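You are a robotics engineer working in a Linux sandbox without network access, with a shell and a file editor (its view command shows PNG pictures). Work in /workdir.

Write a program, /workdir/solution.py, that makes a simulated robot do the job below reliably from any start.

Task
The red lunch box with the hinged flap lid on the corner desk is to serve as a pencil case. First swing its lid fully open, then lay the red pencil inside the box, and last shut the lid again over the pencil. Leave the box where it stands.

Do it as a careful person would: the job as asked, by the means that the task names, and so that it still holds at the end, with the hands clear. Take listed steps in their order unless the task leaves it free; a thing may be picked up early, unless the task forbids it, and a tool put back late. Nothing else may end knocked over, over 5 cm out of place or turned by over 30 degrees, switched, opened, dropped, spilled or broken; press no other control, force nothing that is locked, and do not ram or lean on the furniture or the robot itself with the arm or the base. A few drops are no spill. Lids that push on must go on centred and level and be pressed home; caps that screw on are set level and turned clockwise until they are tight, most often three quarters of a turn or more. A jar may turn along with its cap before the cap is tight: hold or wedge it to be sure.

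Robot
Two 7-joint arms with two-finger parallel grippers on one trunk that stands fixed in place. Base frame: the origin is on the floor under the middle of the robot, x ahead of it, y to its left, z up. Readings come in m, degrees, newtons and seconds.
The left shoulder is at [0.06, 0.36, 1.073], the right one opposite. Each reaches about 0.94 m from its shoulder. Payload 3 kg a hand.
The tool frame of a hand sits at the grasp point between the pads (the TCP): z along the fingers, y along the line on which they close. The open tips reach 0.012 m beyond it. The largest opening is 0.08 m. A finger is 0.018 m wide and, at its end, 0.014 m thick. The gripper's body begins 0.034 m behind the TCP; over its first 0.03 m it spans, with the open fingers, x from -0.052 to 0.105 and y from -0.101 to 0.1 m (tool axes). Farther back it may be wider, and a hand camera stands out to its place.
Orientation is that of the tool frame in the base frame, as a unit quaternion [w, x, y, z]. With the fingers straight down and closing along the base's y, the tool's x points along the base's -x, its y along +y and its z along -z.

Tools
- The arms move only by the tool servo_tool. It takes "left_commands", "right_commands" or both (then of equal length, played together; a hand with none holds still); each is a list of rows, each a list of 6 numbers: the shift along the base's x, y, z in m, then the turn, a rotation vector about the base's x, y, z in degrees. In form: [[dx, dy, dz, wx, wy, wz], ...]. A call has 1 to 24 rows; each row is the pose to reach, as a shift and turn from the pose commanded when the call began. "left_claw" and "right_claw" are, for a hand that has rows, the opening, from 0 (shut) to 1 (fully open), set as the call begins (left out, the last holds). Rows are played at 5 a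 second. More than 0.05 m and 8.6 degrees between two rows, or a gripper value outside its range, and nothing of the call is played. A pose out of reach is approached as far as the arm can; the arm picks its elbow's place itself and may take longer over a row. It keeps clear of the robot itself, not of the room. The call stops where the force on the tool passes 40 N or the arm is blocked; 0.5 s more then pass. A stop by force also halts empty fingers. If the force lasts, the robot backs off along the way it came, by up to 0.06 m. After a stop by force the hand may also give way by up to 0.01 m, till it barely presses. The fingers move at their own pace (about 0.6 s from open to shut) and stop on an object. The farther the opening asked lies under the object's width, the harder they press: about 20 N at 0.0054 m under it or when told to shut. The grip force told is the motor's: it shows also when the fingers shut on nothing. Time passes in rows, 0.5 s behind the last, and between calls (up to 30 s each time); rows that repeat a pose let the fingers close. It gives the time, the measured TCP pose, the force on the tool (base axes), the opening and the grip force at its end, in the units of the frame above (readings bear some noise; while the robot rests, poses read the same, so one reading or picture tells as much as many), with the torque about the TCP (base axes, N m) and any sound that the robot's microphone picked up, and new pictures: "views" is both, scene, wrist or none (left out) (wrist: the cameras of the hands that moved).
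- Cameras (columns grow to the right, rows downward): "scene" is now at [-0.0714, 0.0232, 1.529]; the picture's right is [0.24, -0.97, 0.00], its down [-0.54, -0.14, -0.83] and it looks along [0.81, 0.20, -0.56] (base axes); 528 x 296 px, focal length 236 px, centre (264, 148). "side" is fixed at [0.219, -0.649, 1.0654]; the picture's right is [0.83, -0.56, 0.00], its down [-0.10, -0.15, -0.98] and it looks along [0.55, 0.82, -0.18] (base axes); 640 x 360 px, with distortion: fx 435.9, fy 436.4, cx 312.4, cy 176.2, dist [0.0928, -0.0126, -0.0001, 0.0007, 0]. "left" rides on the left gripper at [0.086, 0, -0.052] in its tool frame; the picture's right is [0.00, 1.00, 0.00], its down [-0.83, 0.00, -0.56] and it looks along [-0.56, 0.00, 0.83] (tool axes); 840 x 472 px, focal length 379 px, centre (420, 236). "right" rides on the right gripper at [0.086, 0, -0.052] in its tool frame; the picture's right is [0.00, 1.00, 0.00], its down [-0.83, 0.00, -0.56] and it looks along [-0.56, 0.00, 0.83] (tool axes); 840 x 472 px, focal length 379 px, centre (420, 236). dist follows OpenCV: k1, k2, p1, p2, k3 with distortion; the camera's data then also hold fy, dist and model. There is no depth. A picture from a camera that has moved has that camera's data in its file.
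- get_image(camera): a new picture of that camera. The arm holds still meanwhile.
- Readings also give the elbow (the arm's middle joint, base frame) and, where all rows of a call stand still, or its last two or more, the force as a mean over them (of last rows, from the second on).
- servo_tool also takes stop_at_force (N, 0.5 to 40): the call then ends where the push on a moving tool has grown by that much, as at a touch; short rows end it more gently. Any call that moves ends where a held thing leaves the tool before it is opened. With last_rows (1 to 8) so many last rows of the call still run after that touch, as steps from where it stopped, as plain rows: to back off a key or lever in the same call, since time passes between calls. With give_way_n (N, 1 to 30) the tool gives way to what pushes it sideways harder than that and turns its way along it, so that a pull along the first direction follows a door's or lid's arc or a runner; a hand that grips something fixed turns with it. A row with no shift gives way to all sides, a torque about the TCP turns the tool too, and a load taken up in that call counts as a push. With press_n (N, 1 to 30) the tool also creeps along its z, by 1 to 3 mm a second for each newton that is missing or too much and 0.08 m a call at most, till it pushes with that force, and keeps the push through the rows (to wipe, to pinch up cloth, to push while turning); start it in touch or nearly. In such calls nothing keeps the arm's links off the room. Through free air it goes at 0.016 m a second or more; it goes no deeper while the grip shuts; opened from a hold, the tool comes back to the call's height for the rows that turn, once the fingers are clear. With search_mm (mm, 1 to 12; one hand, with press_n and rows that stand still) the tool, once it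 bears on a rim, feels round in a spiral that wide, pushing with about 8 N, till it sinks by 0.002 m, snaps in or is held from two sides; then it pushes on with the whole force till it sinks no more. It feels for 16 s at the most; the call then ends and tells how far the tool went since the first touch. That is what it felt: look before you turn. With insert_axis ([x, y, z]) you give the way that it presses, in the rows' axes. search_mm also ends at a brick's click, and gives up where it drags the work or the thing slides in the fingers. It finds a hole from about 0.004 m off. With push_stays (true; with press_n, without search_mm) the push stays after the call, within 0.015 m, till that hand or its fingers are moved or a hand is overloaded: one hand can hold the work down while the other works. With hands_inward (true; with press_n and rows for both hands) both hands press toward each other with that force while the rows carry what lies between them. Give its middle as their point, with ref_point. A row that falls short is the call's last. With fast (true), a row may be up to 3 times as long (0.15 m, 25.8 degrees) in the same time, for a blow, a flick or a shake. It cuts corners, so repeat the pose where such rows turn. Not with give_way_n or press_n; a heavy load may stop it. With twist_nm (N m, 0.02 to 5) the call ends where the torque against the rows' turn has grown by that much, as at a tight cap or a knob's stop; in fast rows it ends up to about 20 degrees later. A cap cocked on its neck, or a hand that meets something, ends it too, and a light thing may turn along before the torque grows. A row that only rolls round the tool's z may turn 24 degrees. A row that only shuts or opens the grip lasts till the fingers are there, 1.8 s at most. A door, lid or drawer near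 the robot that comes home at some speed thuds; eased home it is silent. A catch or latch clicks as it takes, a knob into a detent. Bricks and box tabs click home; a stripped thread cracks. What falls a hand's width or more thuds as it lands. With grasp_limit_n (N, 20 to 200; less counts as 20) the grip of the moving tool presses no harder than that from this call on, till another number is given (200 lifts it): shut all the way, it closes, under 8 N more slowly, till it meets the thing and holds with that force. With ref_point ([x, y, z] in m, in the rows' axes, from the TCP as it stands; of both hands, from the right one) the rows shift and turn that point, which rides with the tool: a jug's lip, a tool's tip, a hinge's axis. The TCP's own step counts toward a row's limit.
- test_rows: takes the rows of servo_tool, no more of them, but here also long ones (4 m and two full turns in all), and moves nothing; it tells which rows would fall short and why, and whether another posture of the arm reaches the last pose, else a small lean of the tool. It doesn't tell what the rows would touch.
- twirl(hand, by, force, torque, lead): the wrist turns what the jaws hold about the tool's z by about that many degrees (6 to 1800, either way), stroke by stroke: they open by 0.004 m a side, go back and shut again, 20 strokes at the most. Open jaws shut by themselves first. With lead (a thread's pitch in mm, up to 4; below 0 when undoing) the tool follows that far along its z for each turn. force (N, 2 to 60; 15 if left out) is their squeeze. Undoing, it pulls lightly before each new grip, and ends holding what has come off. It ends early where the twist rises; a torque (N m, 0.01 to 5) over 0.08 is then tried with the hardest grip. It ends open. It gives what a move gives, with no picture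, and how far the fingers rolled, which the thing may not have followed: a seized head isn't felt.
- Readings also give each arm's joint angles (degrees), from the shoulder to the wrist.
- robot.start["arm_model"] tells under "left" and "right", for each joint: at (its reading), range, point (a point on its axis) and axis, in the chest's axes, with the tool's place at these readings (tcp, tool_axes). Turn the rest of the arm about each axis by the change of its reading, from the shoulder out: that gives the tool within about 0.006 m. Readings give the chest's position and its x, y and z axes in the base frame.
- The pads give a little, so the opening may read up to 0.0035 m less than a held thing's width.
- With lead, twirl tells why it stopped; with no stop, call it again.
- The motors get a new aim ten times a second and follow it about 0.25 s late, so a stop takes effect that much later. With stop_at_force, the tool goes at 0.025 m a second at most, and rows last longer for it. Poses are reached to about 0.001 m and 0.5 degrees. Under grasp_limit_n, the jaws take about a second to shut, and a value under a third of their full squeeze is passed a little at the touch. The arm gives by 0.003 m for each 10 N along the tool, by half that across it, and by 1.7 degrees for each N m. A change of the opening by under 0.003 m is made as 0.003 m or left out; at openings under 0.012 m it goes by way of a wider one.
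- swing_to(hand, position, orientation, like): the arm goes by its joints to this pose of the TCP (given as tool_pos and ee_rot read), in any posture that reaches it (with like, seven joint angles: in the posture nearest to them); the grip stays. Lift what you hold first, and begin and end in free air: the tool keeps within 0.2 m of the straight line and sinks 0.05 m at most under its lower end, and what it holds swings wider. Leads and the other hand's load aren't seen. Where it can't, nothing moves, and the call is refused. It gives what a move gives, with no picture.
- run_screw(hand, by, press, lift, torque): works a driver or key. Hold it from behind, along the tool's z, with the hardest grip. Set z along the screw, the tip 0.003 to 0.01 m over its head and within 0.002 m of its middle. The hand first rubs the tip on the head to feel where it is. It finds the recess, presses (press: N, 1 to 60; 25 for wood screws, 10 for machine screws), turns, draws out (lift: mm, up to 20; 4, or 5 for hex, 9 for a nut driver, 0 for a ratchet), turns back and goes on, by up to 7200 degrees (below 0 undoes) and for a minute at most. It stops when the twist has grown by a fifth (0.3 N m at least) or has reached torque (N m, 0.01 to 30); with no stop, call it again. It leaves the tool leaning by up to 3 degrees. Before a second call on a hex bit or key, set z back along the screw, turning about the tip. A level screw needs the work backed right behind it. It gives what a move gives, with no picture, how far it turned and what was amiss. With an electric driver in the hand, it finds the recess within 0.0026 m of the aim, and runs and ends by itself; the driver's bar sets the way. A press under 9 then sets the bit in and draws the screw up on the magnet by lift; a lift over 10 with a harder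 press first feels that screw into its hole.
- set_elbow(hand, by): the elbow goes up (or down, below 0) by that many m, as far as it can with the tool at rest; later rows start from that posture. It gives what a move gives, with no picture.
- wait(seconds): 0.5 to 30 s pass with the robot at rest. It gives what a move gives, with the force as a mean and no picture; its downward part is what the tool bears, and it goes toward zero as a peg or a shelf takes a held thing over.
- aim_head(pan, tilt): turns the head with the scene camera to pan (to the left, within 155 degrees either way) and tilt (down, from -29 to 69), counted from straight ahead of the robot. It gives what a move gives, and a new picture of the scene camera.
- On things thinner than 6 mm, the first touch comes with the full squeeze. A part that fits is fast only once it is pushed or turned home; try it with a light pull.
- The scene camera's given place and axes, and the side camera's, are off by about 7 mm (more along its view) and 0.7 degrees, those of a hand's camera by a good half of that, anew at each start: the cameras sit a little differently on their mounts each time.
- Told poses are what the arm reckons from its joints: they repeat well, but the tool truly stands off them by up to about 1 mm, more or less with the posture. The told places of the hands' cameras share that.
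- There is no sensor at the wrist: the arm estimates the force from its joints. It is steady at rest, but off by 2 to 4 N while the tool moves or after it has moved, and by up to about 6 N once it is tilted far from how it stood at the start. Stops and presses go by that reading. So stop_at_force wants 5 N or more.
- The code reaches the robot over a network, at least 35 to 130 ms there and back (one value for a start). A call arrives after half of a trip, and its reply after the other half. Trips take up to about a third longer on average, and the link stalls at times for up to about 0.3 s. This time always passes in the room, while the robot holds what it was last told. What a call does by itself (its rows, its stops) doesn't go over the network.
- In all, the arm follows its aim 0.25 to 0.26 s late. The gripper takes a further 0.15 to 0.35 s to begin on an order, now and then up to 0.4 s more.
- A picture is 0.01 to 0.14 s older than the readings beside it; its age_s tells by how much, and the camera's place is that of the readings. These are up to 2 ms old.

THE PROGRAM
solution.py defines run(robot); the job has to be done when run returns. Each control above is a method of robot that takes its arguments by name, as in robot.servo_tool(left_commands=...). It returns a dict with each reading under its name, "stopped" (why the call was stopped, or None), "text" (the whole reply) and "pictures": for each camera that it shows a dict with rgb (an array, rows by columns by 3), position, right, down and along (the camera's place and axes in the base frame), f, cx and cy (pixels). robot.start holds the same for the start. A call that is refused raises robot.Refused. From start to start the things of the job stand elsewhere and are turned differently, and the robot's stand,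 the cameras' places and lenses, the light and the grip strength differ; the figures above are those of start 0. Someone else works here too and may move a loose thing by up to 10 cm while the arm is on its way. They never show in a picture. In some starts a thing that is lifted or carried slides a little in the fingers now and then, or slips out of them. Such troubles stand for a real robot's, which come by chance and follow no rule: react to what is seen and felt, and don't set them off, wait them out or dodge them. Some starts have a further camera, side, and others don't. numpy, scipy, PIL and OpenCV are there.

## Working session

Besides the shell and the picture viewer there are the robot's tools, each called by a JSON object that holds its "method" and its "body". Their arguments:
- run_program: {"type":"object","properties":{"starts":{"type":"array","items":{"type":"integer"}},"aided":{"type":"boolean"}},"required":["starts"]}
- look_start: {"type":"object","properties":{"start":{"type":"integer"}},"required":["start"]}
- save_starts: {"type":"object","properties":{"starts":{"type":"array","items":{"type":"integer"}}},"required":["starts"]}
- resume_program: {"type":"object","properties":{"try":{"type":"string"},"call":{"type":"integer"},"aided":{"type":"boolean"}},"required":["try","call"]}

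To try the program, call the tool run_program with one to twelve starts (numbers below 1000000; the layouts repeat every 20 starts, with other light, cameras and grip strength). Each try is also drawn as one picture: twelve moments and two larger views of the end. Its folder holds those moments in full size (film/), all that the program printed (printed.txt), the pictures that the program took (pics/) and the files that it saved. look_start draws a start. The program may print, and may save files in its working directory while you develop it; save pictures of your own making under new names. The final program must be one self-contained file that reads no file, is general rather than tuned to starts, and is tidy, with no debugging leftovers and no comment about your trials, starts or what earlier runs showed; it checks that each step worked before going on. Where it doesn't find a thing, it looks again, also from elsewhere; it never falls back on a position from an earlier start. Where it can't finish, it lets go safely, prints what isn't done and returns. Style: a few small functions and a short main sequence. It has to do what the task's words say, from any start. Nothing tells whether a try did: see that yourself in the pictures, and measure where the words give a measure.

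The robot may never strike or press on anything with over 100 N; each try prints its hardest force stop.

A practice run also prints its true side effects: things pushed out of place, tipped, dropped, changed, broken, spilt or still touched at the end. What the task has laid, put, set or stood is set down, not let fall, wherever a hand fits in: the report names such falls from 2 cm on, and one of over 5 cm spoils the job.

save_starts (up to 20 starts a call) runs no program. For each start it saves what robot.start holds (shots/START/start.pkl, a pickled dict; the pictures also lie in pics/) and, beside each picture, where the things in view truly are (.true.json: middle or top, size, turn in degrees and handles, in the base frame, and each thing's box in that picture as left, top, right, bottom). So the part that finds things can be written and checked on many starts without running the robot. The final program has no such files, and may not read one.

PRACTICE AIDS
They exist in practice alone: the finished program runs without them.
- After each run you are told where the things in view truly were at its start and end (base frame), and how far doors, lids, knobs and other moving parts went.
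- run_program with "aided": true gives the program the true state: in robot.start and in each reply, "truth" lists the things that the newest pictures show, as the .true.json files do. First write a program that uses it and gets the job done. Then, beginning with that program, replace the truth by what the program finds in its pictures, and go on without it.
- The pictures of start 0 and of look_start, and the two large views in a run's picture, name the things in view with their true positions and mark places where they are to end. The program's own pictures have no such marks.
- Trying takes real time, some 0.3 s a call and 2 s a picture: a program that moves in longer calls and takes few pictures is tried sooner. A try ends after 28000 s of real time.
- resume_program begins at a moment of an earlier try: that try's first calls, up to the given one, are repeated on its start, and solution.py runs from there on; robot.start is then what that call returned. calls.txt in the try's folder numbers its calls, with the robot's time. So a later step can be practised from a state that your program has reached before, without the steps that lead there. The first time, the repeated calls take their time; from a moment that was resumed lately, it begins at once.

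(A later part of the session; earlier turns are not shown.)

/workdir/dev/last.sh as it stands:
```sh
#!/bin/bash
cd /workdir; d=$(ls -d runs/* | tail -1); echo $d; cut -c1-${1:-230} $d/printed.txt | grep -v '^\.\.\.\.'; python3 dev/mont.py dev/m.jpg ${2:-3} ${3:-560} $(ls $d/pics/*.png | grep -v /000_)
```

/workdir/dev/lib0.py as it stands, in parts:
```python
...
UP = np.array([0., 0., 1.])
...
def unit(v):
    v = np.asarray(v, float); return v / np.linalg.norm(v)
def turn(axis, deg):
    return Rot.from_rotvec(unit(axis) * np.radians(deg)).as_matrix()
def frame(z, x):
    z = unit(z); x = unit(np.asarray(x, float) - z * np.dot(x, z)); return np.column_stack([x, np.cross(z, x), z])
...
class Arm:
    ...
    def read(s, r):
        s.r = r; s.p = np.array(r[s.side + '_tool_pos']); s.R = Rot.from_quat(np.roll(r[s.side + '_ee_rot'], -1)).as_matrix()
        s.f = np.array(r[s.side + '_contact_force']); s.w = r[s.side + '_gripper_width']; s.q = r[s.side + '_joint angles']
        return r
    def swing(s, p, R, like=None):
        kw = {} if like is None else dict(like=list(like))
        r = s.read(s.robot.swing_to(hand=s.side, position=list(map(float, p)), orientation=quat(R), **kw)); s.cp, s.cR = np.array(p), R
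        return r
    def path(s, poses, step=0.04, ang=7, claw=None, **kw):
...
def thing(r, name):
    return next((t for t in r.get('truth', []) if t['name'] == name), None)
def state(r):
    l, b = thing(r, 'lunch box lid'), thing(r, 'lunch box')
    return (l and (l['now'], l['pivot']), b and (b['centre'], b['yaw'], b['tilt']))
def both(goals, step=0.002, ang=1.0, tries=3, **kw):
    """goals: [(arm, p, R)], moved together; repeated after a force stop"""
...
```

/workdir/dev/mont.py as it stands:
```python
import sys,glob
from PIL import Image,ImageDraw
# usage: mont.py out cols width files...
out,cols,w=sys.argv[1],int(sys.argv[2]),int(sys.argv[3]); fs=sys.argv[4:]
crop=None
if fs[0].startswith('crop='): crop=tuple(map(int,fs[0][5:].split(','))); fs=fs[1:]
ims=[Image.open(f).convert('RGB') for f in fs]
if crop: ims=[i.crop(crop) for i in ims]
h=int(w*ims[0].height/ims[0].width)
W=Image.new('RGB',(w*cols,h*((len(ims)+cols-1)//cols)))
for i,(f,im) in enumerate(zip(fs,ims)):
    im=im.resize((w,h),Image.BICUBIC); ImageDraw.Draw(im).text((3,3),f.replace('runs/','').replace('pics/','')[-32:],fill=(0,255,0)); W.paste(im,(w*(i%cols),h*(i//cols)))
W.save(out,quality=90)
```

{"method": "run_program", "body": {"starts": [19], "aided": true}}

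```text
start 19: the program ran to its end; ended at 63 s after 44 calls; force stops 0; side effects: none; picture: runs/025_start19/film.png
truly, at the start (base frame, m): lunch box lid middle [0.695, -0.105, 0.797], turned to -0.0 degrees (shut 0.0, open 105.0); pencil middle [0.551, 0.116, 0.734], turned -130.0 degrees; fleece wrap middle [0.77, -0.461, 0.79], its own corners [[1.067, -0.541, 0.765], [0.585, -0.187, 0.658], [0.689, -0.447, 0.42], [0.968, -0.583, 0.594]], 17% lying open; mug cover middle [0.865, 0.179, 0.834], turned 0.0 degrees; lunch box middle [0.698, -0.105, 0.752], turned -91.0 degrees; circuit sketch middle [0.607, 0.164, 0.73], its own corners [[0.499, 0.182, 0.73], [0.581, 0.058, 0.73], [0.714, 0.146, 0.73], [0.633, 0.27, 0.73]], 100% lying open; timing sketch middle [0.662, -0.068, 0.73], its own corners [[0.641, -0.221, 0.73], [0.791, -0.152, 0.73], [0.682, 0.084, 0.73], [0.532, 0.015, 0.731]], 100% lying open; mug middle [0.847, 0.182, 0.773], turned 170.0 degrees; memory card box middle [0.719, 0.331, 0.741], turned 20.0 degrees; silver first monitor middle [0.975, 0.389, 1.245], turned to 0.0 degrees (shut 0.0, open 25.0); test wire middle [0.834, 0.184, 0.731]; coaster middle [0.719, 0.331, 0.732], turned 0.0 degrees; pen middle [0.871, -0.2, 0.734], turned 0.0 degrees
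truly, at the end (base frame, m): lunch box lid middle [0.699, -0.149, 0.797], turned to -0.0 degrees (shut 0.0, open 105.0); pencil middle [0.551, 0.116, 0.734], turned -130.0 degrees; timing sketch middle [0.662, -0.075, 0.73], its own corners [[0.642, -0.228, 0.73], [0.791, -0.159, 0.73], [0.682, 0.077, 0.73], [0.533, 0.008, 0.731]], 100% lying open; lunch box middle [0.701, -0.149, 0.752], turned -85.0 degrees; circuit sketch middle [0.607, 0.164, 0.73], its own corners [[0.499, 0.182, 0.73], [0.581, 0.058, 0.73], [0.714, 0.146, 0.73], [0.633, 0.27, 0.73]], 100% lying open; test wire middle [0.834, 0.184, 0.731]; mug middle [0.847, 0.182, 0.773], turned 170.0 degrees; mug cover middle [0.865, 0.179, 0.834], turned 0.0 degrees; pen middle [0.871, -0.2, 0.734], turned 0.0 degrees; memory card box middle [0.719, 0.331, 0.741], turned 20.0 degrees; coaster middle [0.719, 0.331, 0.732], turned 0.0 degrees; fleece wrap middle [0.77, -0.461, 0.79], its own corners [[1.067, -0.541, 0.765], [0.585, -0.187, 0.658], [0.689, -0.447, 0.42], [0.968, -0.583, 0.594]], 17% lying open
truly, parts that move: lunch box lid turns from 0 (shut) to 105 (open) degrees: -0 at the start, -0 to -0 on the way, -0 at the end; silver first monitor turns from 0 (shut) to 25 (open) degrees: 0 at the start, 0 to 0 on the way, 0 at the end
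 88.  100.   -8.2] cmd [99.8 -8. ] (-89.0, 0) [ 0. -5.  0.]
35 touch Lf [-1.4 -1.3  3. ] edge [ 87.9 100.9  -1.1] cmd [100.5  -2. ] (-89.0, 0) [ 0. -3.  0.]
 down Lf [ 0.4 -0.4  1.4] edge [ 87.6 100.2  -8.1] cmd [99.8 -8. ] (-89.0, 0) [ 0. -5.  0.]
25 touch Lf [-0.9 -0.4  0.6] edge [ 87.4 100.4  -2.1] cmd [100.5  -2. ] (-88.0, 0) [-1. -7.  0.]
 down Lf [-1.5 -0.2  1.7] edge [ 87.7 100.1  -8. ] cmd [99.8 -8. ] (-88.0, 0) [-1. -7.  0.]
30 touch Lf [-2.1 -1.1  1.9] edge [ 88.  101.   -1.4] cmd [100.5  -2. ] (-87.0, 0) [ 0. -3.  0.]
 down Lf [-1.7 -2.   1.6] edge [88.3 99.5 -7.6] cmd [99.8 -8. ] (-87.0, 0) [-1. -7.  0.]
20 touch Lf [-1.5  0.7  2.7] edge [ 87.8 100.7  -1.1] cmd [100.5  -2. ] (-86.0, 0) [ 0. -3.  0.]
 down Lf [-2.1  0.2  0.6] edge [88.4 99.8 -7.9] cmd [99.8 -8. ] (-86.0, 0) [-1. -6.  0.]
10 touch Lf [-0.5 -0.8  0.3] edge [ 88.3 100.2  -2.2] cmd [100.5  -2. ] (-85.0, 0) [ 0. -3.  0.]
 down Lf [-0.6 -1.   1. ] edge [ 88.4 100.   -7.8] cmd [99.8 -8. ] (-85.0, 0) [ 0. -3.  0.]
.........................................................................................................................................................................................................................................................................................................................................................................................................................................................................................................................................................................................................................................................................................................................................................................................................................................................................................................................................................................................................................................................................................................................................................................................................................................................................................................................................................................................................................................................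...................................................................................................
```

```bash
cd /workdir; dev/last.sh 2>/dev/null | head -60
```

```text
runs/025_start19
30 touch Lf [-0.1 -0.3  2.9] edge [ 87.9 100.6  -1.5] cmd [100.5  -2. ] (-91.0, 0) [-1. -3.  0.]
 down Lf [-0.5 -0.1  1.4] edge [88.7 99.8 -8.5] cmd [99.8 -8. ] (-91.0, 0) [-2. -6.  0.]
20 touch Lf [-1.5  0.3  0.5] edge [ 87.7 100.3  -2.1] cmd [100.5  -2. ] (-89.0, 0) [ 0. -5.  0.]
 down Lf [-2.   0.   0.8] edge [ 88.  100.   -8.2] cmd [99.8 -8. ] (-89.0, 0) [ 0. -5.  0.]
35 touch Lf [-1.4 -1.3  3. ] edge [ 87.9 100.9  -1.1] cmd [100.5  -2. ] (-89.0, 0) [ 0. -3.  0.]
 down Lf [ 0.4 -0.4  1.4] edge [ 87.6 100.2  -8.1] cmd [99.8 -8. ] (-89.0, 0) [ 0. -5.  0.]
25 touch Lf [-0.9 -0.4  0.6] edge [ 87.4 100.4  -2.1] cmd [100.5  -2. ] (-88.0, 0) [-1. -7.  0.]
 down Lf [-1.5 -0.2  1.7] edge [ 87.7 100.1  -8. ] cmd [99.8 -8. ] (-88.0, 0) [-1. -7.  0.]
30 touch Lf [-2.1 -1.1  1.9] edge [ 88.  101.   -1.4] cmd [100.5  -2. ] (-87.0, 0) [ 0. -3.  0.]
 down Lf [-1.7 -2.   1.6] edge [88.3 99.5 -7.6] cmd [99.8 -8. ] (-87.0, 0) [-1. -7.  0.]
20 touch Lf [-1.5  0.7  2.7] edge [ 87.8 100.7  -1.1] cmd [100.5  -2. ] (-86.0, 0) [ 0. -3.  0.]
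 down Lf [-2.1  0.2  0.6] edge [88.4 99.8 -7.9] cmd [99.8 -8. ] (-86.0, 0) [-1. -6.  0.]
10 touch Lf [-0.5 -0.8  0.3] edge [ 88.3 100.2  -2.2] cmd [100.5  -2. ] (-85.0, 0) [ 0. -3.  0.]
 down Lf [-0.6 -1.   1. ] edge [ 88.4 100.   -7.8] cmd [99.8 -8. ] (-85.0, 0) [ 0. -3.  0.]
```

```bash
cd /workdir; cat > dev/e24.py <<'EOF'
np.set_printoptions(suppress=True, linewidth=200)
def run(robot):
    L, A = Arm(robot, 'left'), Arm(robot, 'right')
    lid = thing(robot.start, 'lunch box lid')
    piv = np.array(lid['pivot']); h = np.array(lid['handles'][0]); n = unit((h - piv) * [1, 1, 0]); a = -np.cross(UP, n)
    B = np.array([n, a, UP]); ax = np.cross(n, UP)
    def zt(deg): return -a * np.sin(np.radians(deg)) - UP * np.cos(np.radians(deg))
    e = np.array([-.009, 0, .012])
    def say(t, r):
        L.read(r); A.read(r); s = state(r)
        print(t, 'Lf', np.round(B @ L.f, 1), 'edge', np.round(B @ (L.p + L.R @ e - piv) * 1000, 1), 'Rf', np.round(B @ A.f, 1), 'T', np.round(B @ np.array(r['right_wrist_torque']), 2), 'Rp', np.round(B @ (A.p - piv) * 1000, 1), 'w', A.w, s[0] and s[0][0], s[1] and s[1][1:], s[0] and B @ (s[0][1] - piv) * 1000 // 1, [l for l in r['text'].split('\n') if 'click' in l or 'thud' in l or 'reach' in l or 'short' in l])
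    R0 = frame(zt(8), n)
    p0 = h + n * .0055 - a * .004; p0[2] = .7738
    A.go(p0 + n * .015 + UP * .1, R0)
    A.go(p0 + n * .015, R0, step=.02)
    say('at', A.go(p0, R0, step=.003))
    q = piv + n * .094 + a * .109; q[2] = .781; Rq = frame(zt(32), a)
    L.go(L.p * [1, 1, 0] + [-.1, 0, .98], claw=0)
    L.swing(q + a * .07 + UP * .1, Rq)
    L.go(q - Rq @ e + a * .02, step=.02)
    say('near', L.go(q - Rq @ e, step=.005))
    say('squeeze', A.path([(p0, R0)] * 3, claw=0.05 / .08, grasp_limit_n=200))
    def pose(d, roll=0):
        T = turn(ax, d); return piv + T @ (p0 - piv), T @ R0
    def go(d, **kw): return both([(L, q - Rq @ e, Rq), (A, *pose(d))], **kw)
    f0 = L.f @ a
    q = q - a * .007
    say('press', go(0))
    while L.f @ a - f0 < 4.5:
        q = q - a * .0015; say('press', go(0))
    q = q - UP * .004
    while L.f[2] < 17 and q[2] > .755:
        q = q - UP * .004; say('down', go(0))
    for d in (1, 2, 3, 4, 5, 6, 8, 10):
        if A.w < .02: break
        r = go(d); say('open %s' % d, r)
        if state(A.r)[1] and state(A.r)[1][2] > 5: break
    robot.get_image(camera='left'); robot.get_image(camera='right'); robot.get_image(camera='scene')
    print('.' * 1500)
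EOF
cat dev/lib0.py dev/e24.py > solution.py
```

```text
(no output)
```

{"method": "run_program", "body": {"starts": [19], "aided": true}}

```text
start 19: the program ran to its end; ended at 30 s after 22 calls; force stops 1, the hardest at 40 N; side effects: lunch box is still touched; lunch box lid is still touched; picture: runs/026_start19/film.png
truly, at the start (base frame, m): lunch box lid middle [0.695, -0.105, 0.797], turned to -0.0 degrees (shut 0.0, open 105.0); pencil middle [0.551, 0.116, 0.734], turned -130.0 degrees; fleece wrap middle [0.77, -0.461, 0.79], its own corners [[1.067, -0.541, 0.765], [0.585, -0.187, 0.658], [0.689, -0.447, 0.42], [0.968, -0.583, 0.594]], 17% lying open; mug cover middle [0.865, 0.179, 0.834], turned 0.0 degrees; lunch box middle [0.698, -0.105, 0.752], turned -91.0 degrees; circuit sketch middle [0.607, 0.164, 0.73], its own corners [[0.499, 0.182, 0.73], [0.581, 0.058, 0.73], [0.714, 0.146, 0.73], [0.633, 0.27, 0.73]], 100% lying open; timing sketch middle [0.662, -0.068, 0.73], its own corners [[0.641, -0.221, 0.73], [0.791, -0.152, 0.73], [0.682, 0.084, 0.73], [0.532, 0.015, 0.731]], 100% lying open; mug middle [0.847, 0.182, 0.773], turned 170.0 degrees; memory card box middle [0.719, 0.331, 0.741], turned 20.0 degrees; silver first monitor middle [0.975, 0.389, 1.245], turned to 0.0 degrees (shut 0.0, open 25.0); test wire middle [0.834, 0.184, 0.731]; coaster middle [0.719, 0.331, 0.732], turned 0.0 degrees; pen middle [0.871, -0.2, 0.734], turned 0.0 degrees
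truly, at the end (base frame, m): lunch box lid middle [0.702, -0.108, 0.806], turned to 0.0 degrees (shut 0.0, open 105.0); pencil middle [0.551, 0.116, 0.734], turned -130.0 degrees; timing sketch middle [0.662, -0.068, 0.73], its own corners [[0.641, -0.221, 0.73], [0.791, -0.153, 0.73], [0.684, 0.084, 0.73], [0.533, 0.016, 0.731]], 100% lying open; lunch box middle [0.7, -0.107, 0.76], turned -95.0 degrees; circuit sketch middle [0.607, 0.164, 0.73], its own corners [[0.499, 0.182, 0.73], [0.581, 0.058, 0.73], [0.714, 0.146, 0.73], [0.633, 0.27, 0.73]], 100% lying open; test wire middle [0.834, 0.184, 0.731]; mug middle [0.847, 0.182, 0.773], turned 170.0 degrees; mug cover middle [0.865, 0.179, 0.834], turned 0.0 degrees; pen middle [0.871, -0.2, 0.734], turned 0.0 degrees; memory card box middle [0.719, 0.331, 0.741], turned 20.0 degrees; coaster middle [0.719, 0.331, 0.732], turned 0.0 degrees; fleece wrap middle [0.77, -0.461, 0.79], its own corners [[1.067, -0.541, 0.765], [0.585, -0.187, 0.658], [0.689, -0.447, 0.42], [0.968, -0.583, 0.594]], 17% lying open
truly, parts that move: lunch box lid turns from 0 (shut) to 105 (open) degrees: -0 at the start, -0 to 0.1 on the way, 0 at the end; silver first monitor turns from 0 (shut) to 25 (open) degrees: 0 at the start, 0 to 0 on the way, 0 at the end
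9  6.  16.7] edge [ 92.4 102.4  -1.2] Rf [-1.1 -4.2 -1.1] T [ 0.97 -0.16 -0.46] Rp [148.6  -6.1  -2.1] w 0.0594 0.0 (-94.0, 0) [-3. -7.  0.] []
   !! stopped in row 3 (left hand): the force on the tool passed i
down Lf [-2.   6.2 23.9] edge [ 90.9 102.   -1.4] Rf [ 1.8 -6.1 -0.2] T [ 0.9   0.   -0.31] Rp [148.8  -7.3  -3.8] w 0.0579 0.1 (-94.0, 0) [-3. -8.  0.] []
open 1 Lf [-1.8  6.6 24. ] edge [ 90.8 102.3  -1.4] Rf [ 0.6 -6.4 -4. ] T [ 0.99 -0.15 -0.6 ] Rp [148.9  -7.3  -3.1] w 0.0579 0.1 (-94.0, 1) [-3. -8.  0.] []
open 2 Lf [-1.1  6.5 -0.4] edge [ 94.3 101.7 -16.1] Rf [-1.6 -5.8 -1.5] T [-0.03  0.27 -0.49] Rp [147.2  -5.8   3.6] w 0.0555 0.0 (-95.0, 4) [-5. -7.  1.] []
open 3 Lf [-1.1  6.2 -0.3] edge [ 94.4 101.6 -16.1] Rf [-1.5 -6.  -1.3] T [-0.13  0.23 -0.37] Rp [147.5  -5.8   5.9] w 0.0555 0.0 (-95.0, 5) [-4. -7.  1.] []
open 4 Lf [-1.   5.9 -0.3] edge [ 94.5 101.4 -16. ] Rf [-0.5 -4.7 -1.4] T [-0.15  0.08 -0.63] Rp [147.1  -5.8   8.5] w 0.0555 0.0 (-95.0, 6) [-5. -7.  1.] []
.........................................................................................................................................................................................................................................................................................................................................................................................................................................................................................................................................................................................................................................................................................................................................................................................................................................................................................................................................................................................................................................................................................................................................................................................................................................................................................................................................................................................................................................................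...................................................................................................
```

```bash
cd /workdir; dev/last.sh | head -24
```

```text
runs/026_start19
at Lf [0.  0.  0.1] edge [120.2 258.9 329.5] Rf [ 2.   0.4 -1. ] T [ 0.06 -0.16 -0.12] Rp [148.7  -3.9  -1.8] w 0.0801 -0.0 (-93.0, 0) [-3. -2.  0.] []
near Lf [-2.3  2.   0.4] edge [ 94.6 108.4   5.9] Rf [ 2.   0.8 -1.1] T [-0.14 -0.13 -0.25] Rp [148.7  -3.8  -1.6] w 0.0801 -0.0 (-93.0, 0) [-3. -2.  0.] []
squeeze Lf [-2.3  1.9  0.4] edge [ 94.5 108.6   6. ] Rf [ 1.   0.1 -1. ] T [ 0.05 -0.14 -0.27] Rp [148.6  -4.1  -1.8] w 0.06 -0.0 (-93.0, 0) [-3. -3.  0.] []
press Lf [-1.6  5.1  0.3] edge [ 93.7 103.8   6.3] Rf [ 0.9 -2.  -0.9] T [ 0.26 -0.21 -0.31] Rp [148.5  -4.7  -1.5] w 0.06 -0.0 (-93.0, 0) [-3. -4.  0.] []
press Lf [-1.4  6.5  0.1] edge [ 92.7 103.    6.9] Rf [ 0.6 -3.8 -1.3] T [ 0.28 -0.17 -0.27] Rp [148.3  -5.3  -1.7] w 0.0597 -0.0 (-94.0, 0) [-3. -5.  0.] []
down Lf [-1.4  6.2  2.2] edge [ 93.  102.7  -0.1] Rf [ 0.5 -5.  -1.9] T [ 0.33 -0.1  -0.36] Rp [148.6  -6.1  -1.9] w 0.0597 0.0 (-94.0, 0) [-3. -6.  0.] []
down Lf [-0.7  5.9  9.7] edge [ 92.8 102.7  -0.8] Rf [ 0.3 -4.7 -1.3] T [ 0.45 -0.11 -0.45] Rp [148.7  -5.9  -2.2] w 0.0594 0.0 (-94.0, 0) [-3. -6.  0.] []
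down Lf [ 1.9  6.  16.7] edge [ 92.4 102.4  -1.2] Rf [-1.1 -4.2 -1.1] T [ 0.97 -0.16 -0.46] Rp [148.6  -6.1  -2.1] w 0.0594 0.0 (-94.0, 0) [-3. -7.  0.] []
   !! stopped in row 3 (left hand): the force on the tool passed i
down Lf [-2.   6.2 23.9] edge [ 90.9 102.   -1.4] Rf [ 1.8 -6.1 -0.2] T [ 0.9   0.   -0.31] Rp [148.8  -7.3  -3.8] w 0.0579 0.1 (-94.0, 0) [-3. -8.  0.] []
open 1 Lf [-1.8  6.6 24. ] edge [ 90.8 102.3  -1.4] Rf [ 0.6 -6.4 -4. ] T [ 0.99 -0.15 -0.6 ] Rp [148.9  -7.3  -3.1] w 0.0579 0.1 (-94.0, 1) [-3. -8.  0.] []
open 2 Lf [-1.1  6.5 -0.4] edge [ 94.3 101.7 -16.1] Rf [-1.6 -5.8 -1.5] T [-0.03  0.27 -0.49] Rp [147.2  -5.8   3.6] w 0.0555 0.0 (-95.0, 4) [-5. -7.  1.] []
open 3 Lf [-1.1  6.2 -0.3] edge [ 94.4 101.6 -16.1] Rf [-1.5 -6.  -1.3] T [-0.13  0.23 -0.37] Rp [147.5  -5.8   5.9] w 0.0555 0.0 (-95.0, 5) [-4. -7.  1.] []
open 4 Lf [-1.   5.9 -0.3] edge [ 94.5 101.4 -16. ] Rf [-0.5 -4.7 -1.4] T [-0.15  0.08 -0.63] Rp [147.1  -5.8   8.5] w 0.0555 0.0 (-95.0, 6) [-5. -7.  1.] []
```

```bash
cd /workdir; ls runs/026_start19/film; python3 dev/mont.py dev/m.jpg 2 760 $(ls runs/026_start19/pics/*.png | grep -v /000_) $(ls runs/026_start19/film/* | tail -3)
```

```text
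00_0s.png
01_5s.png
02_5s.png
03_12s.png
04_17s.png
05_17s.png
06_22s.png
07_22s.png
08_28s.png
09_30s.png
10_30s.png
11_30s.png
```

View /workdir/dev/m.jpg

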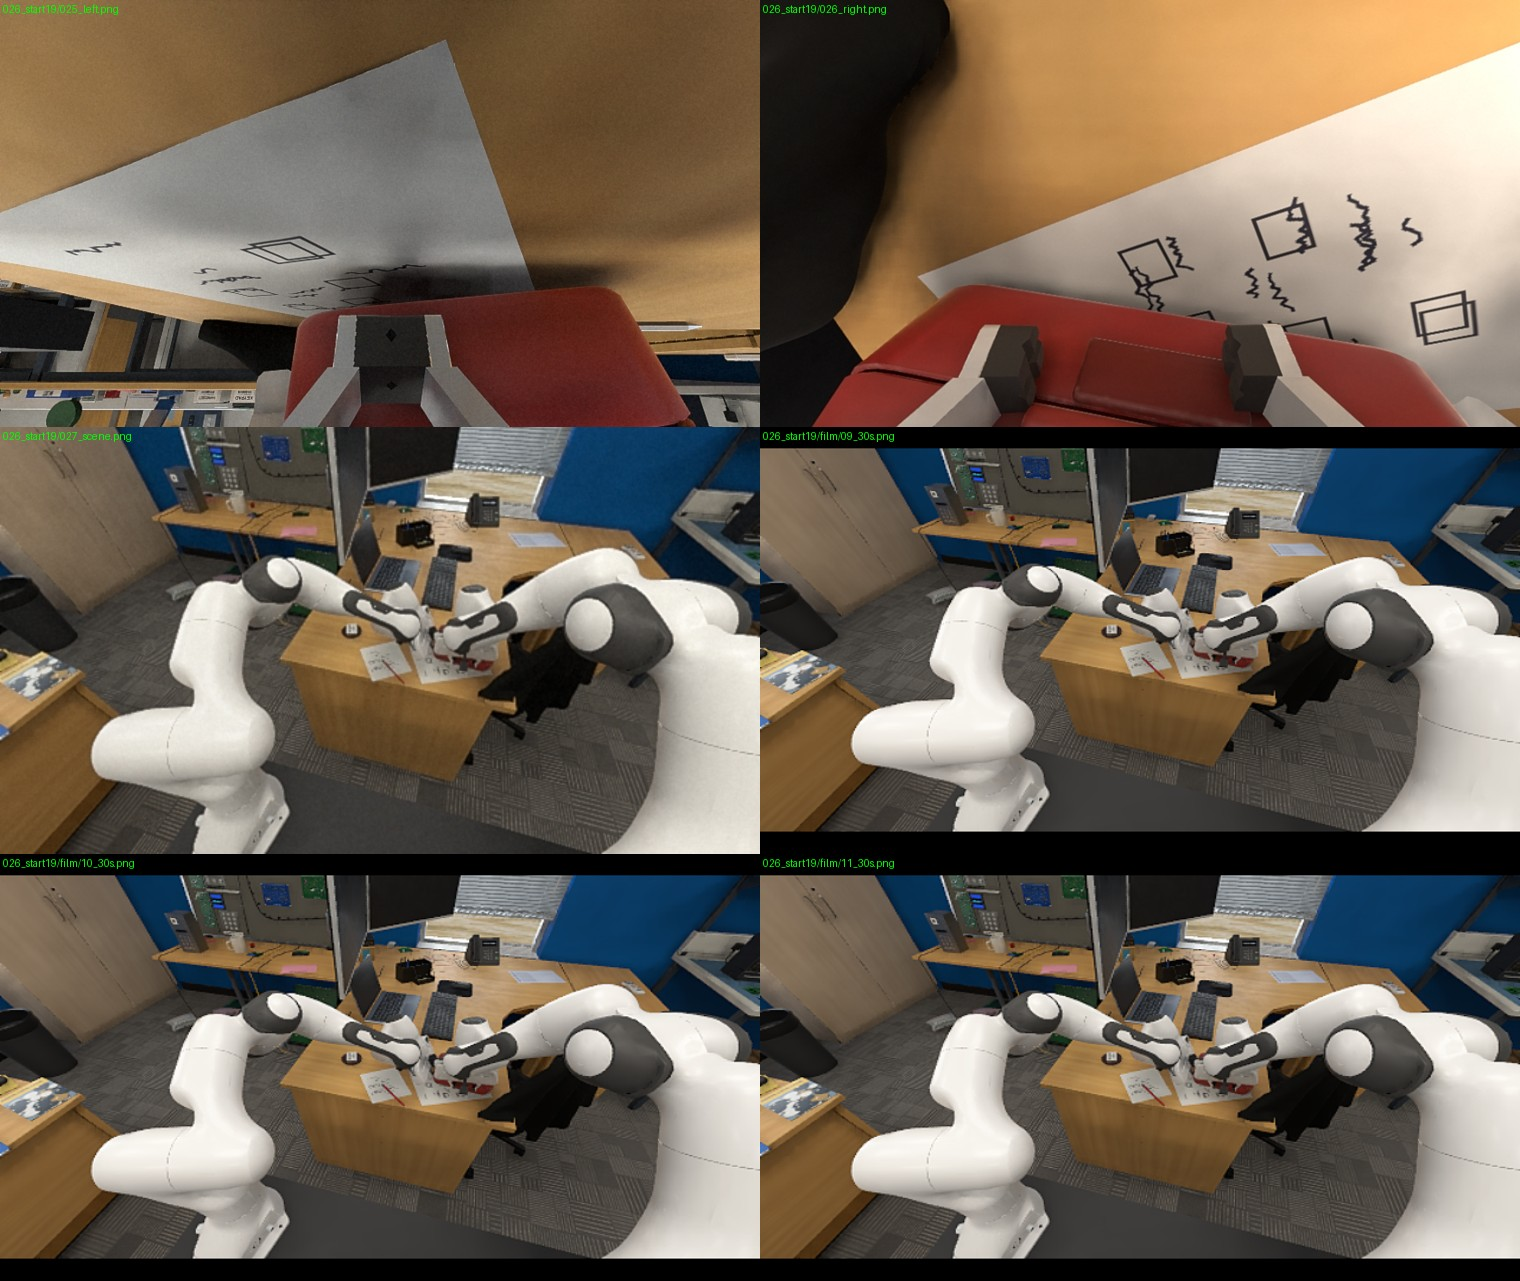

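```bash
cd /workdir; sed -e 's/e = np.array(\[-.009, 0, .012\])/e = np.array([.009, 0, .012])/' -e 's/Rq = frame(zt(32), a)/Rq = frame(zt(45), UP)/' -e 's/n \* .0055/n * .0065/' -e "s/robot.get_image(camera='left'); //; s/; robot.get_image(camera='scene')//" dev/e24.py > dev/e25.py; cat dev/lib0.py dev/e25.py > solution.py
```

```text
(no output)
```

{"method": "run_program", "body": {"starts": [19], "aided": true}}

```text
start 19: the program ran to its end; ended at 33 s after 24 calls; force stops 1, the hardest at 40 N; side effects: lunch box is still touched; lunch box lid is still touched; picture: runs/027_start19/film.png
truly, at the start (base frame, m): lunch box lid middle [0.695, -0.105, 0.797], turned to -0.0 degrees (shut 0.0, open 105.0); pencil middle [0.551, 0.116, 0.734], turned -130.0 degrees; fleece wrap middle [0.77, -0.461, 0.79], its own corners [[1.067, -0.541, 0.765], [0.585, -0.187, 0.658], [0.689, -0.447, 0.42], [0.968, -0.583, 0.594]], 17% lying open; mug cover middle [0.865, 0.179, 0.834], turned 0.0 degrees; lunch box middle [0.698, -0.105, 0.752], turned -91.0 degrees; circuit sketch middle [0.607, 0.164, 0.73], its own corners [[0.499, 0.182, 0.73], [0.581, 0.058, 0.73], [0.714, 0.146, 0.73], [0.633, 0.27, 0.73]], 100% lying open; timing sketch middle [0.662, -0.068, 0.73], its own corners [[0.641, -0.221, 0.73], [0.791, -0.152, 0.73], [0.682, 0.084, 0.73], [0.532, 0.015, 0.731]], 100% lying open; mug middle [0.847, 0.182, 0.773], turned 170.0 degrees; memory card box middle [0.719, 0.331, 0.741], turned 20.0 degrees; silver first monitor middle [0.975, 0.389, 1.245], turned to 0.0 degrees (shut 0.0, open 25.0); test wire middle [0.834, 0.184, 0.731]; coaster middle [0.719, 0.331, 0.732], turned 0.0 degrees; pen middle [0.871, -0.2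, 0.734], turned 0.0 degrees
truly, at the end (base frame, m): lunch box lid middle [0.702, -0.109, 0.808], turned to -0.0 degrees (shut 0.0, open 105.0); pencil middle [0.551, 0.116, 0.734], turned -130.0 degrees; timing sketch middle [0.663, -0.068, 0.73], its own corners [[0.641, -0.221, 0.73], [0.791, -0.153, 0.73], [0.684, 0.084, 0.73], [0.534, 0.016, 0.731]], 100% lying open; lunch box middle [0.701, -0.105, 0.763], turned -96.0 degrees; circuit sketch middle [0.607, 0.164, 0.73], its own corners [[0.499, 0.182, 0.73], [0.581, 0.058, 0.73], [0.714, 0.146, 0.73], [0.633, 0.27, 0.73]], 100% lying open; test wire middle [0.834, 0.184, 0.731]; mug middle [0.847, 0.182, 0.773], turned 170.0 degrees; mug cover middle [0.865, 0.179, 0.834], turned 0.0 degrees; pen middle [0.871, -0.2, 0.734], turned 0.0 degrees; memory card box middle [0.719, 0.331, 0.741], turned 20.0 degrees; coaster middle [0.719, 0.331, 0.732], turned 0.0 degrees; fleece wrap middle [0.77, -0.461, 0.79], its own corners [[1.067, -0.541, 0.765], [0.585, -0.187, 0.658], [0.689, -0.447, 0.42], [0.968, -0.583, 0.594]], 17% lying open
truly, parts that move: lunch box lid turns from 0 (shut) to 105 (open) degrees: -0 at the start, -0 to -0 on the way, -0 at the end; silver first monitor turns from 0 (shut) to 25 (open) degrees: 0 at the start, 0 to 0 on the way, 0 at the end
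  0.1] w 0.0564 -0.0 (-95.0, 3) [-5. -8.  6.] []
down Lf [-2.2  5.   0.9] edge [ 93.4 101.  -23.8] Rf [ 1.2 -5.1  3.4] T [ 0.65 -0.22 -0.66] Rp [147.8  -6.3  -0.1] w 0.0561 -0.0 (-95.0, 3) [-5. -8.  5.] []
open 1 Lf [-2.1  4.5  0.9] edge [ 93.3 101.1 -23.8] Rf [-0.7 -5.  -0.3] T [ 0.22 -0.12 -0.61] Rp [147.9  -6.4   1.2] w 0.0558 -0.0 (-95.0, 4) [-5. -8.  6.] []
open 2 Lf [-2.2  5.4  0.7] edge [ 93.2 101.4 -23.6] Rf [-0.6 -5.6 -1.5] T [ 0.28  0.13 -0.47] Rp [148.3  -6.4   3.7] w 0.0555 -0.0 (-96.0, 5) [-5. -8.  6.] []
open 3 Lf [-2.2  5.4  1.4] edge [ 93.2 101.5 -23. ] Rf [ 1.  -5.8 -2. ] T [ 0.38 -0.09 -0.62] Rp [148.2  -6.6   5.9] w 0.0555 0.0 (-95.0, 5) [-5. -8.  5.] []
open 4 Lf [-2.3  5.   2.6] edge [ 93.2 101.4 -22.9] Rf [ 0.9 -5.7 -3. ] T [ 0.42 -0.11 -0.54] Rp [148.   -6.5   7.6] w 0.0555 0.0 (-95.0, 5) [-5. -8.  4.] []
open 5 Lf [-2.6  5.  -0.5] edge [ 93.8 100.5 -24.5] Rf [ 1.7 -5.8 -0.9] T [-0.17 -0.01 -0.33] Rp [147.7  -5.1  11.4] w 0.0555 -0.0 (-96.0, 6) [-5. -7.  5.] []
.........................................................................................................................................................................................................................................................................................................................................................................................................................................................................................................................................................................................................................................................................................................................................................................................................................................................................................................................................................................................................................................................................................................................................................................................................................................................................................................................................................................................................................................................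...................................................................................................
```

```bash
cd /workdir; dev/last.sh | head -24
```

```text
runs/027_start19
at Lf [-0.2  0.2  0. ] edge [138.4 258.3 329.5] Rf [ 1.3  0.6 -1.4] T [ 0.14 -0.23 -0.21] Rp [149.4  -4.   -1.2] w 0.0801 -0.0 (-93.0, 0) [-3. -2.  0.] []
near Lf [-2.   0.6  0.5] edge [ 94.2 109.    5.4] Rf [ 1.4  0.6 -0.7] T [ 0.01 -0.3  -0.37] Rp [149.6  -3.8  -1. ] w 0.0801 -0.0 (-93.0, 0) [-3. -2.  0.] []
squeeze Lf [-2.   0.6  0.5] edge [ 94.  109.1   5.6] Rf [ 1.3  0.2 -0.7] T [ 0.21 -0.25 -0.37] Rp [149.5  -4.   -1.1] w 0.0603 -0.0 (-93.0, 0) [-3. -2.  0.] []
press Lf [-1.6  3.3  0.2] edge [ 93.3 103.4   6.2] Rf [ 1.4 -1.6 -0.7] T [ 0.23 -0.05 -0.43] Rp [149.4  -4.9  -1.3] w 0.06 -0.0 (-93.0, 0) [-3. -4.  0.] []
press Lf [-1.7  5.   0.5] edge [ 93.4 102.6   6.6] Rf [ 1.6 -2.8 -0.7] T [ 0.29 -0.2  -0.41] Rp [149.3  -5.5  -1.5] w 0.06 -0.0 (-93.0, 0) [-3. -5.  0.] []
press Lf [-1.7  5.7  0.7] edge [ 93.3 102.1   6.4] Rf [ 1.6 -4.1 -0.3] T [ 0.32 -0.25 -0.36] Rp [149.4  -5.9  -1.6] w 0.06 -0.0 (-94.0, 0) [-3. -6.  0.] []
down Lf [-1.5  4.9  3.7] edge [ 92.8 102.1  -0.3] Rf [ 1.9 -5.3 -1. ] T [ 0.53 -0.3  -0.24] Rp [149.6  -6.4  -1.9] w 0.0597 0.0 (-94.0, 0) [-3. -6.  0.] []
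down Lf [-0.3  5.5  9.3] edge [ 92.3 101.9  -0.8] Rf [ 1.7 -5.2 -1. ] T [ 0.66 -0.34 -0.54] Rp [149.8  -6.6  -2.3] w 0.0594 0.0 (-94.0, 0) [-3. -7.  0.] []
down Lf [ 1.8  6.2 16.4] edge [ 91.6 101.7  -1.3] Rf [ 1.1 -4.7 -0.3] T [ 0.73 -0.21 -0.34] Rp [150.   -6.6  -2.4] w 0.0591 0.0 (-94.0, 0) [-2. -8.  0.] []
   !! stopped in row 3 (left hand): the force on the tool passed i
down Lf [-2.4  5.9  0.8] edge [ 93.5 101.7 -15.8] Rf [ 1.4 -5.5  3.6] T [ 0.6  -0.28 -0.7 ] Rp [147.8  -6.5   0. ] w 0.0564 -0.0 (-95.0, 3) [-5. -8.  6.] []
down Lf [-2.5  5.4  1.2] edge [ 93.5 101.2 -19.8] Rf [ 1.3 -5.3  3.7] T [ 0.6  -0.21 -0.72] Rp [147.9  -6.4   0.1] w 0.0564 -0.0 (-95.0, 3) [-5. -8.  6.] []
down Lf [-2.2  5.   0.9] edge [ 93.4 101.  -23.8] Rf [ 1.2 -5.1  3.4] T [ 0.65 -0.22 -0.66] Rp [147.8  -6.3  -0.1] w 0.0561 -0.0 (-95.0, 3) [-5. -8.  5.] []
open 1 Lf [-2.1  4.5  0.9] edge [ 93.3 101.1 -23.8] Rf [-0.7 -5.  -0.3] T [ 0.22 -0.12 -0.61] Rp [147.9  -6.4   1.2] w 0.0558 -0.0 (-95.0, 4) [-5. -8.  6.] []
open 2 Lf [-2.2  5.4  0.7] edge [ 93.2 101.4 -23.6] Rf [-0.6 -5.6 -1.5] T [ 0.28  0.13 -0.47] Rp [148.3  -6.4   3.7] w 0.0555 -0.0 (-96.0, 5) [-5. -8.  6.] []
open 3 Lf [-2.2  5.4  1.4] edge [ 93.2 101.5 -23. ] Rf [ 1.  -5.8 -2. ] T [ 0.38 -0.09 -0.62] Rp [148.2  -6.6   5.9] w 0.0555 0.0 (-95.0, 5) [-5. -8.  5.] []
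open 4 Lf [-2.3  5.   2.6] edge [ 93.2 101.4 -22.9] Rf [ 0.9 -5.7 -3. ] T [ 0.42 -0.11 -0.54] Rp [148.   -6.5   7.6] w 0.0555 0.0 (-95.0, 5) [-5. -8.  4.] []
open 5 Lf [-2.6  5.  -0.5] edge [ 93.8 100.5 -24.5] Rf [ 1.7 -5.8 -0.9] T [-0.17 -0.01 -0.33] Rp [147.7  -5.1  11.4] w 0.0555 -0.0 (-96.0, 6) [-5. -7.  5.] []
```

```bash
cd /workdir; cat > dev/e26.py <<'EOF'
np.set_printoptions(suppress=True, linewidth=200)
def run(robot):
    L, A = Arm(robot, 'left'), Arm(robot, 'right')
    lid = thing(robot.start, 'lunch box lid')
    piv = np.array(lid['pivot']); h = np.array(lid['handles'][0]); n = unit((h - piv) * [1, 1, 0]); a = -np.cross(UP, n)
    def zt(deg): return -a * np.sin(np.radians(deg)) - UP * np.cos(np.radians(deg))
    Rs = frame(a * .5 - UP * .866, UP)
    def stop(off): return piv + n * .088 - a * (.105 + off) - Rs @ [.009, 0, .012] + UP * .008
    A.go(stop(.03) + UP * .12, Rs, claw=0); A.go(stop(.02), step=.02); A.go(stop(-.002), step=.004)
    L.go(L.p * [1, 1, 0] + [-.1, 0, .98], claw=0)
    e = np.array([.009, 0, .012]); first = True; out = []
    for deg in (25, 32, 38, 45, 55):
      for H in (2.5, 5, 8):
        Rq = frame(zt(deg), UP)
        q = piv + n * .092 + a * .110; q[2] = .780
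        def go(**kw): return L.go(q - Rq @ e, Rq, **kw)
        if first: L.swing(q - Rq @ e + a * .03 + UP * .08, Rq); first = False
        go(step=.01); A.read(L.r); f0 = (L.f - A.f) @ a / 2
        q = q - a * .006
        for k in range(14):
            q = q - a * .001; A.read(go(step=.003))
            if (L.f - A.f) @ a / 2 - f0 > H: break
        qa = (q - piv) @ a
        q = q - UP * .006; log = []
        for k in range(12):
            q = q - UP * .0018; r = go(step=.001); A.read(r)
            z = (L.p + L.R @ e)[2]
            if r['stopped']: log.append('STOP'); break
            if z < .7705: log.append('slip'); break
            log.append('%.0f/%.0f/%.1f' % (L.f[2], -A.f @ a, (z - .775) * 1000))
            if L.f[2] > 30: break
        out.append('%d H%.1f cmd_a %.1f %s  box %s' % (deg, H, qa * 1000, ' '.join(log[-4:]), state(L.r)[1][1]))
        L.go(L.p + a * .004 + UP * .003, step=.003)
        q = piv + n * .092 + a * .112; q[2] = .783; go(step=.005)
        A.read(L.r); A.cp, A.cR = (A.p, A.R) if r['stopped'] else (A.cp, A.cR); A.go(stop(-.002), Rs, step=.004)
    print('\n'.join(out))
    print('.' * 1500)
EOF
cat dev/lib0.py dev/e26.py > solution.py
```

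```text
(no output)
```

{"method": "run_program", "body": {"starts": [19], "aided": true}}

```text
start 19: the program ran to its end; ended at 263 s after 239 calls; force stops 11, the hardest at 40 N; side effects: lunch box lid is still touched; fleece is still touched; picture: runs/028_start19/film.png
truly, at the start (base frame, m): lunch box lid middle [0.695, -0.105, 0.797], turned to -0.0 degrees (shut 0.0, open 105.0); pencil middle [0.551, 0.116, 0.734], turned -130.0 degrees; fleece wrap middle [0.77, -0.461, 0.79], its own corners [[1.067, -0.541, 0.765], [0.585, -0.187, 0.658], [0.689, -0.447, 0.42], [0.968, -0.583, 0.594]], 17% lying open; mug cover middle [0.865, 0.179, 0.834], turned 0.0 degrees; lunch box middle [0.698, -0.105, 0.752], turned -91.0 degrees; circuit sketch middle [0.607, 0.164, 0.73], its own corners [[0.499, 0.182, 0.73], [0.581, 0.058, 0.73], [0.714, 0.146, 0.73], [0.633, 0.27, 0.73]], 100% lying open; timing sketch middle [0.662, -0.068, 0.73], its own corners [[0.641, -0.221, 0.73], [0.791, -0.152, 0.73], [0.682, 0.084, 0.73], [0.532, 0.015, 0.731]], 100% lying open; mug middle [0.847, 0.182, 0.773], turned 170.0 degrees; memory card box middle [0.719, 0.331, 0.741], turned 20.0 degrees; silver first monitor middle [0.975, 0.389, 1.245], turned to 0.0 degrees (shut 0.0, open 25.0); test wire middle [0.834, 0.184, 0.731]; coaster middle [0.719, 0.331, 0.732], turned 0.0 degrees; pen middle [0.871, -0.2, 0.734], turned 0.0 degrees
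truly, at the end (base frame, m): lunch box lid middle [0.717, -0.106, 0.797], turned to -0.0 degrees (shut 0.0, open 105.0); pencil middle [0.551, 0.116, 0.734], turned -130.0 degrees; timing sketch middle [0.668, -0.076, 0.73], its own corners [[0.638, -0.227, 0.73], [0.792, -0.167, 0.73], [0.697, 0.076, 0.73], [0.544, 0.016, 0.731]], 100% lying open; lunch box middle [0.719, -0.106, 0.752], turned -92.0 degrees; circuit sketch middle [0.607, 0.164, 0.73], its own corners [[0.499, 0.182, 0.73], [0.581, 0.058, 0.73], [0.714, 0.146, 0.73], [0.633, 0.27, 0.73]], 100% lying open; pen middle [0.871, -0.2, 0.734], turned 0.0 degrees; test wire middle [0.834, 0.184, 0.731]; mug middle [0.847, 0.182, 0.773], turned 170.0 degrees; mug cover middle [0.865, 0.179, 0.834], turned 0.0 degrees; fleece wrap middle [0.77, -0.462, 0.79], its own corners [[1.067, -0.541, 0.765], [0.585, -0.187, 0.658], [0.69, -0.448, 0.42], [0.968, -0.583, 0.594]], 17% lying open; memory card box middle [0.719, 0.331, 0.741], turned 20.0 degrees; coaster middle [0.719, 0.331, 0.732], turned 0.0 degrees; office chair seat middle [0.915, -0.376, 0.556], turned to -0.0 degrees (shut 0.0, open 360.0)
truly, parts that move: lunch box lid turns from 0 (shut) to 105 (open) degrees: -0 at the start, -0 to -0 on the way, -0 at the end; silver first monitor turns from 0 (shut) to 25 (open) degrees: 0 at the start, 0 to 0 on the way, 0 at the end; office chair seat turns from 0 (shut) to 360 (open) degrees: -0 at the start, -0 to -0 on the way, -0 at the end
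ol passed its limit a []
   !! stopped in row 2 (left hand): the force on the tool passed its limit a []
25 H2.5 cmd_a 102.0 4/4/-1.0 6/4/-1.3 STOP  box -91.0
25 H5.0 cmd_a 99.0 STOP  box -91.0
25 H8.0 cmd_a 95.0 9/1/-1.4 11/1/-1.7 13/1/-1.8 slip  box -92.0
32 H2.5 cmd_a 91.0 4/4/-0.7 6/4/-1.0 9/4/-1.2 STOP  box -92.0
32 H5.0 cmd_a 100.0 4/4/-1.0 7/4/-0.7 STOP  box -92.0
32 H8.0 cmd_a 96.0 11/8/-0.8 15/8/-1.4 17/8/-1.4 STOP  box -92.0
38 H2.5 cmd_a 102.0 22/3/-1.6 24/3/-1.7 28/3/-1.6 31/3/-1.7  box -92.0
38 H5.0 cmd_a 98.0 4/4/-0.9 6/4/-1.0 STOP  box -91.0
38 H8.0 cmd_a 96.0 15/6/-1.4 17/6/-1.5 21/6/-1.4 STOP  box -91.0
45 H2.5 cmd_a 102.0 13/1/-1.1 17/2/-1.1 19/1/-1.1 slip  box -91.0
45 H5.0 cmd_a 99.0 12/3/-1.0 15/3/-1.1 17/3/-1.0 STOP  box -91.0
45 H8.0 cmd_a 96.0 16/7/-1.1 20/7/-1.2 22/7/-1.0 STOP  box -91.0
55 H2.5 cmd_a 102.0 9/4/-1.0 11/4/-1.2 15/4/-1.6 slip  box -92.0
55 H5.0 cmd_a 100.0 7/5/-1.1 STOP  box -91.0
55 H8.0 cmd_a 95.0 23/9/-0.8 27/9/-1.0 28/9/-1.5 slip  box -91.0
.........................................................................................................................................................................................................................................................................................................................................................................................................................................................................................................................................................................................................................................................................................................................................................................................................................................................................................................................................................................................................................................................................................................................................................................................................................................................................................................................................................................................................................................................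...................................................................................................
```

```bash
cd /workdir; dev/last.sh 2>/dev/null | grep -v '!!' | head -24
```

```text
runs/028_start19
25 H2.5 cmd_a 102.0 4/4/-1.0 6/4/-1.3 STOP  box -91.0
25 H5.0 cmd_a 99.0 STOP  box -91.0
25 H8.0 cmd_a 95.0 9/1/-1.4 11/1/-1.7 13/1/-1.8 slip  box -92.0
32 H2.5 cmd_a 91.0 4/4/-0.7 6/4/-1.0 9/4/-1.2 STOP  box -92.0
32 H5.0 cmd_a 100.0 4/4/-1.0 7/4/-0.7 STOP  box -92.0
32 H8.0 cmd_a 96.0 11/8/-0.8 15/8/-1.4 17/8/-1.4 STOP  box -92.0
38 H2.5 cmd_a 102.0 22/3/-1.6 24/3/-1.7 28/3/-1.6 31/3/-1.7  box -92.0
38 H5.0 cmd_a 98.0 4/4/-0.9 6/4/-1.0 STOP  box -91.0
38 H8.0 cmd_a 96.0 15/6/-1.4 17/6/-1.5 21/6/-1.4 STOP  box -91.0
45 H2.5 cmd_a 102.0 13/1/-1.1 17/2/-1.1 19/1/-1.1 slip  box -91.0
45 H5.0 cmd_a 99.0 12/3/-1.0 15/3/-1.1 17/3/-1.0 STOP  box -91.0
45 H8.0 cmd_a 96.0 16/7/-1.1 20/7/-1.2 22/7/-1.0 STOP  box -91.0
55 H2.5 cmd_a 102.0 9/4/-1.0 11/4/-1.2 15/4/-1.6 slip  box -92.0
55 H5.0 cmd_a 100.0 7/5/-1.1 STOP  box -91.0
55 H8.0 cmd_a 95.0 23/9/-0.8 27/9/-1.0 28/9/-1.5 slip  box -91.0
```

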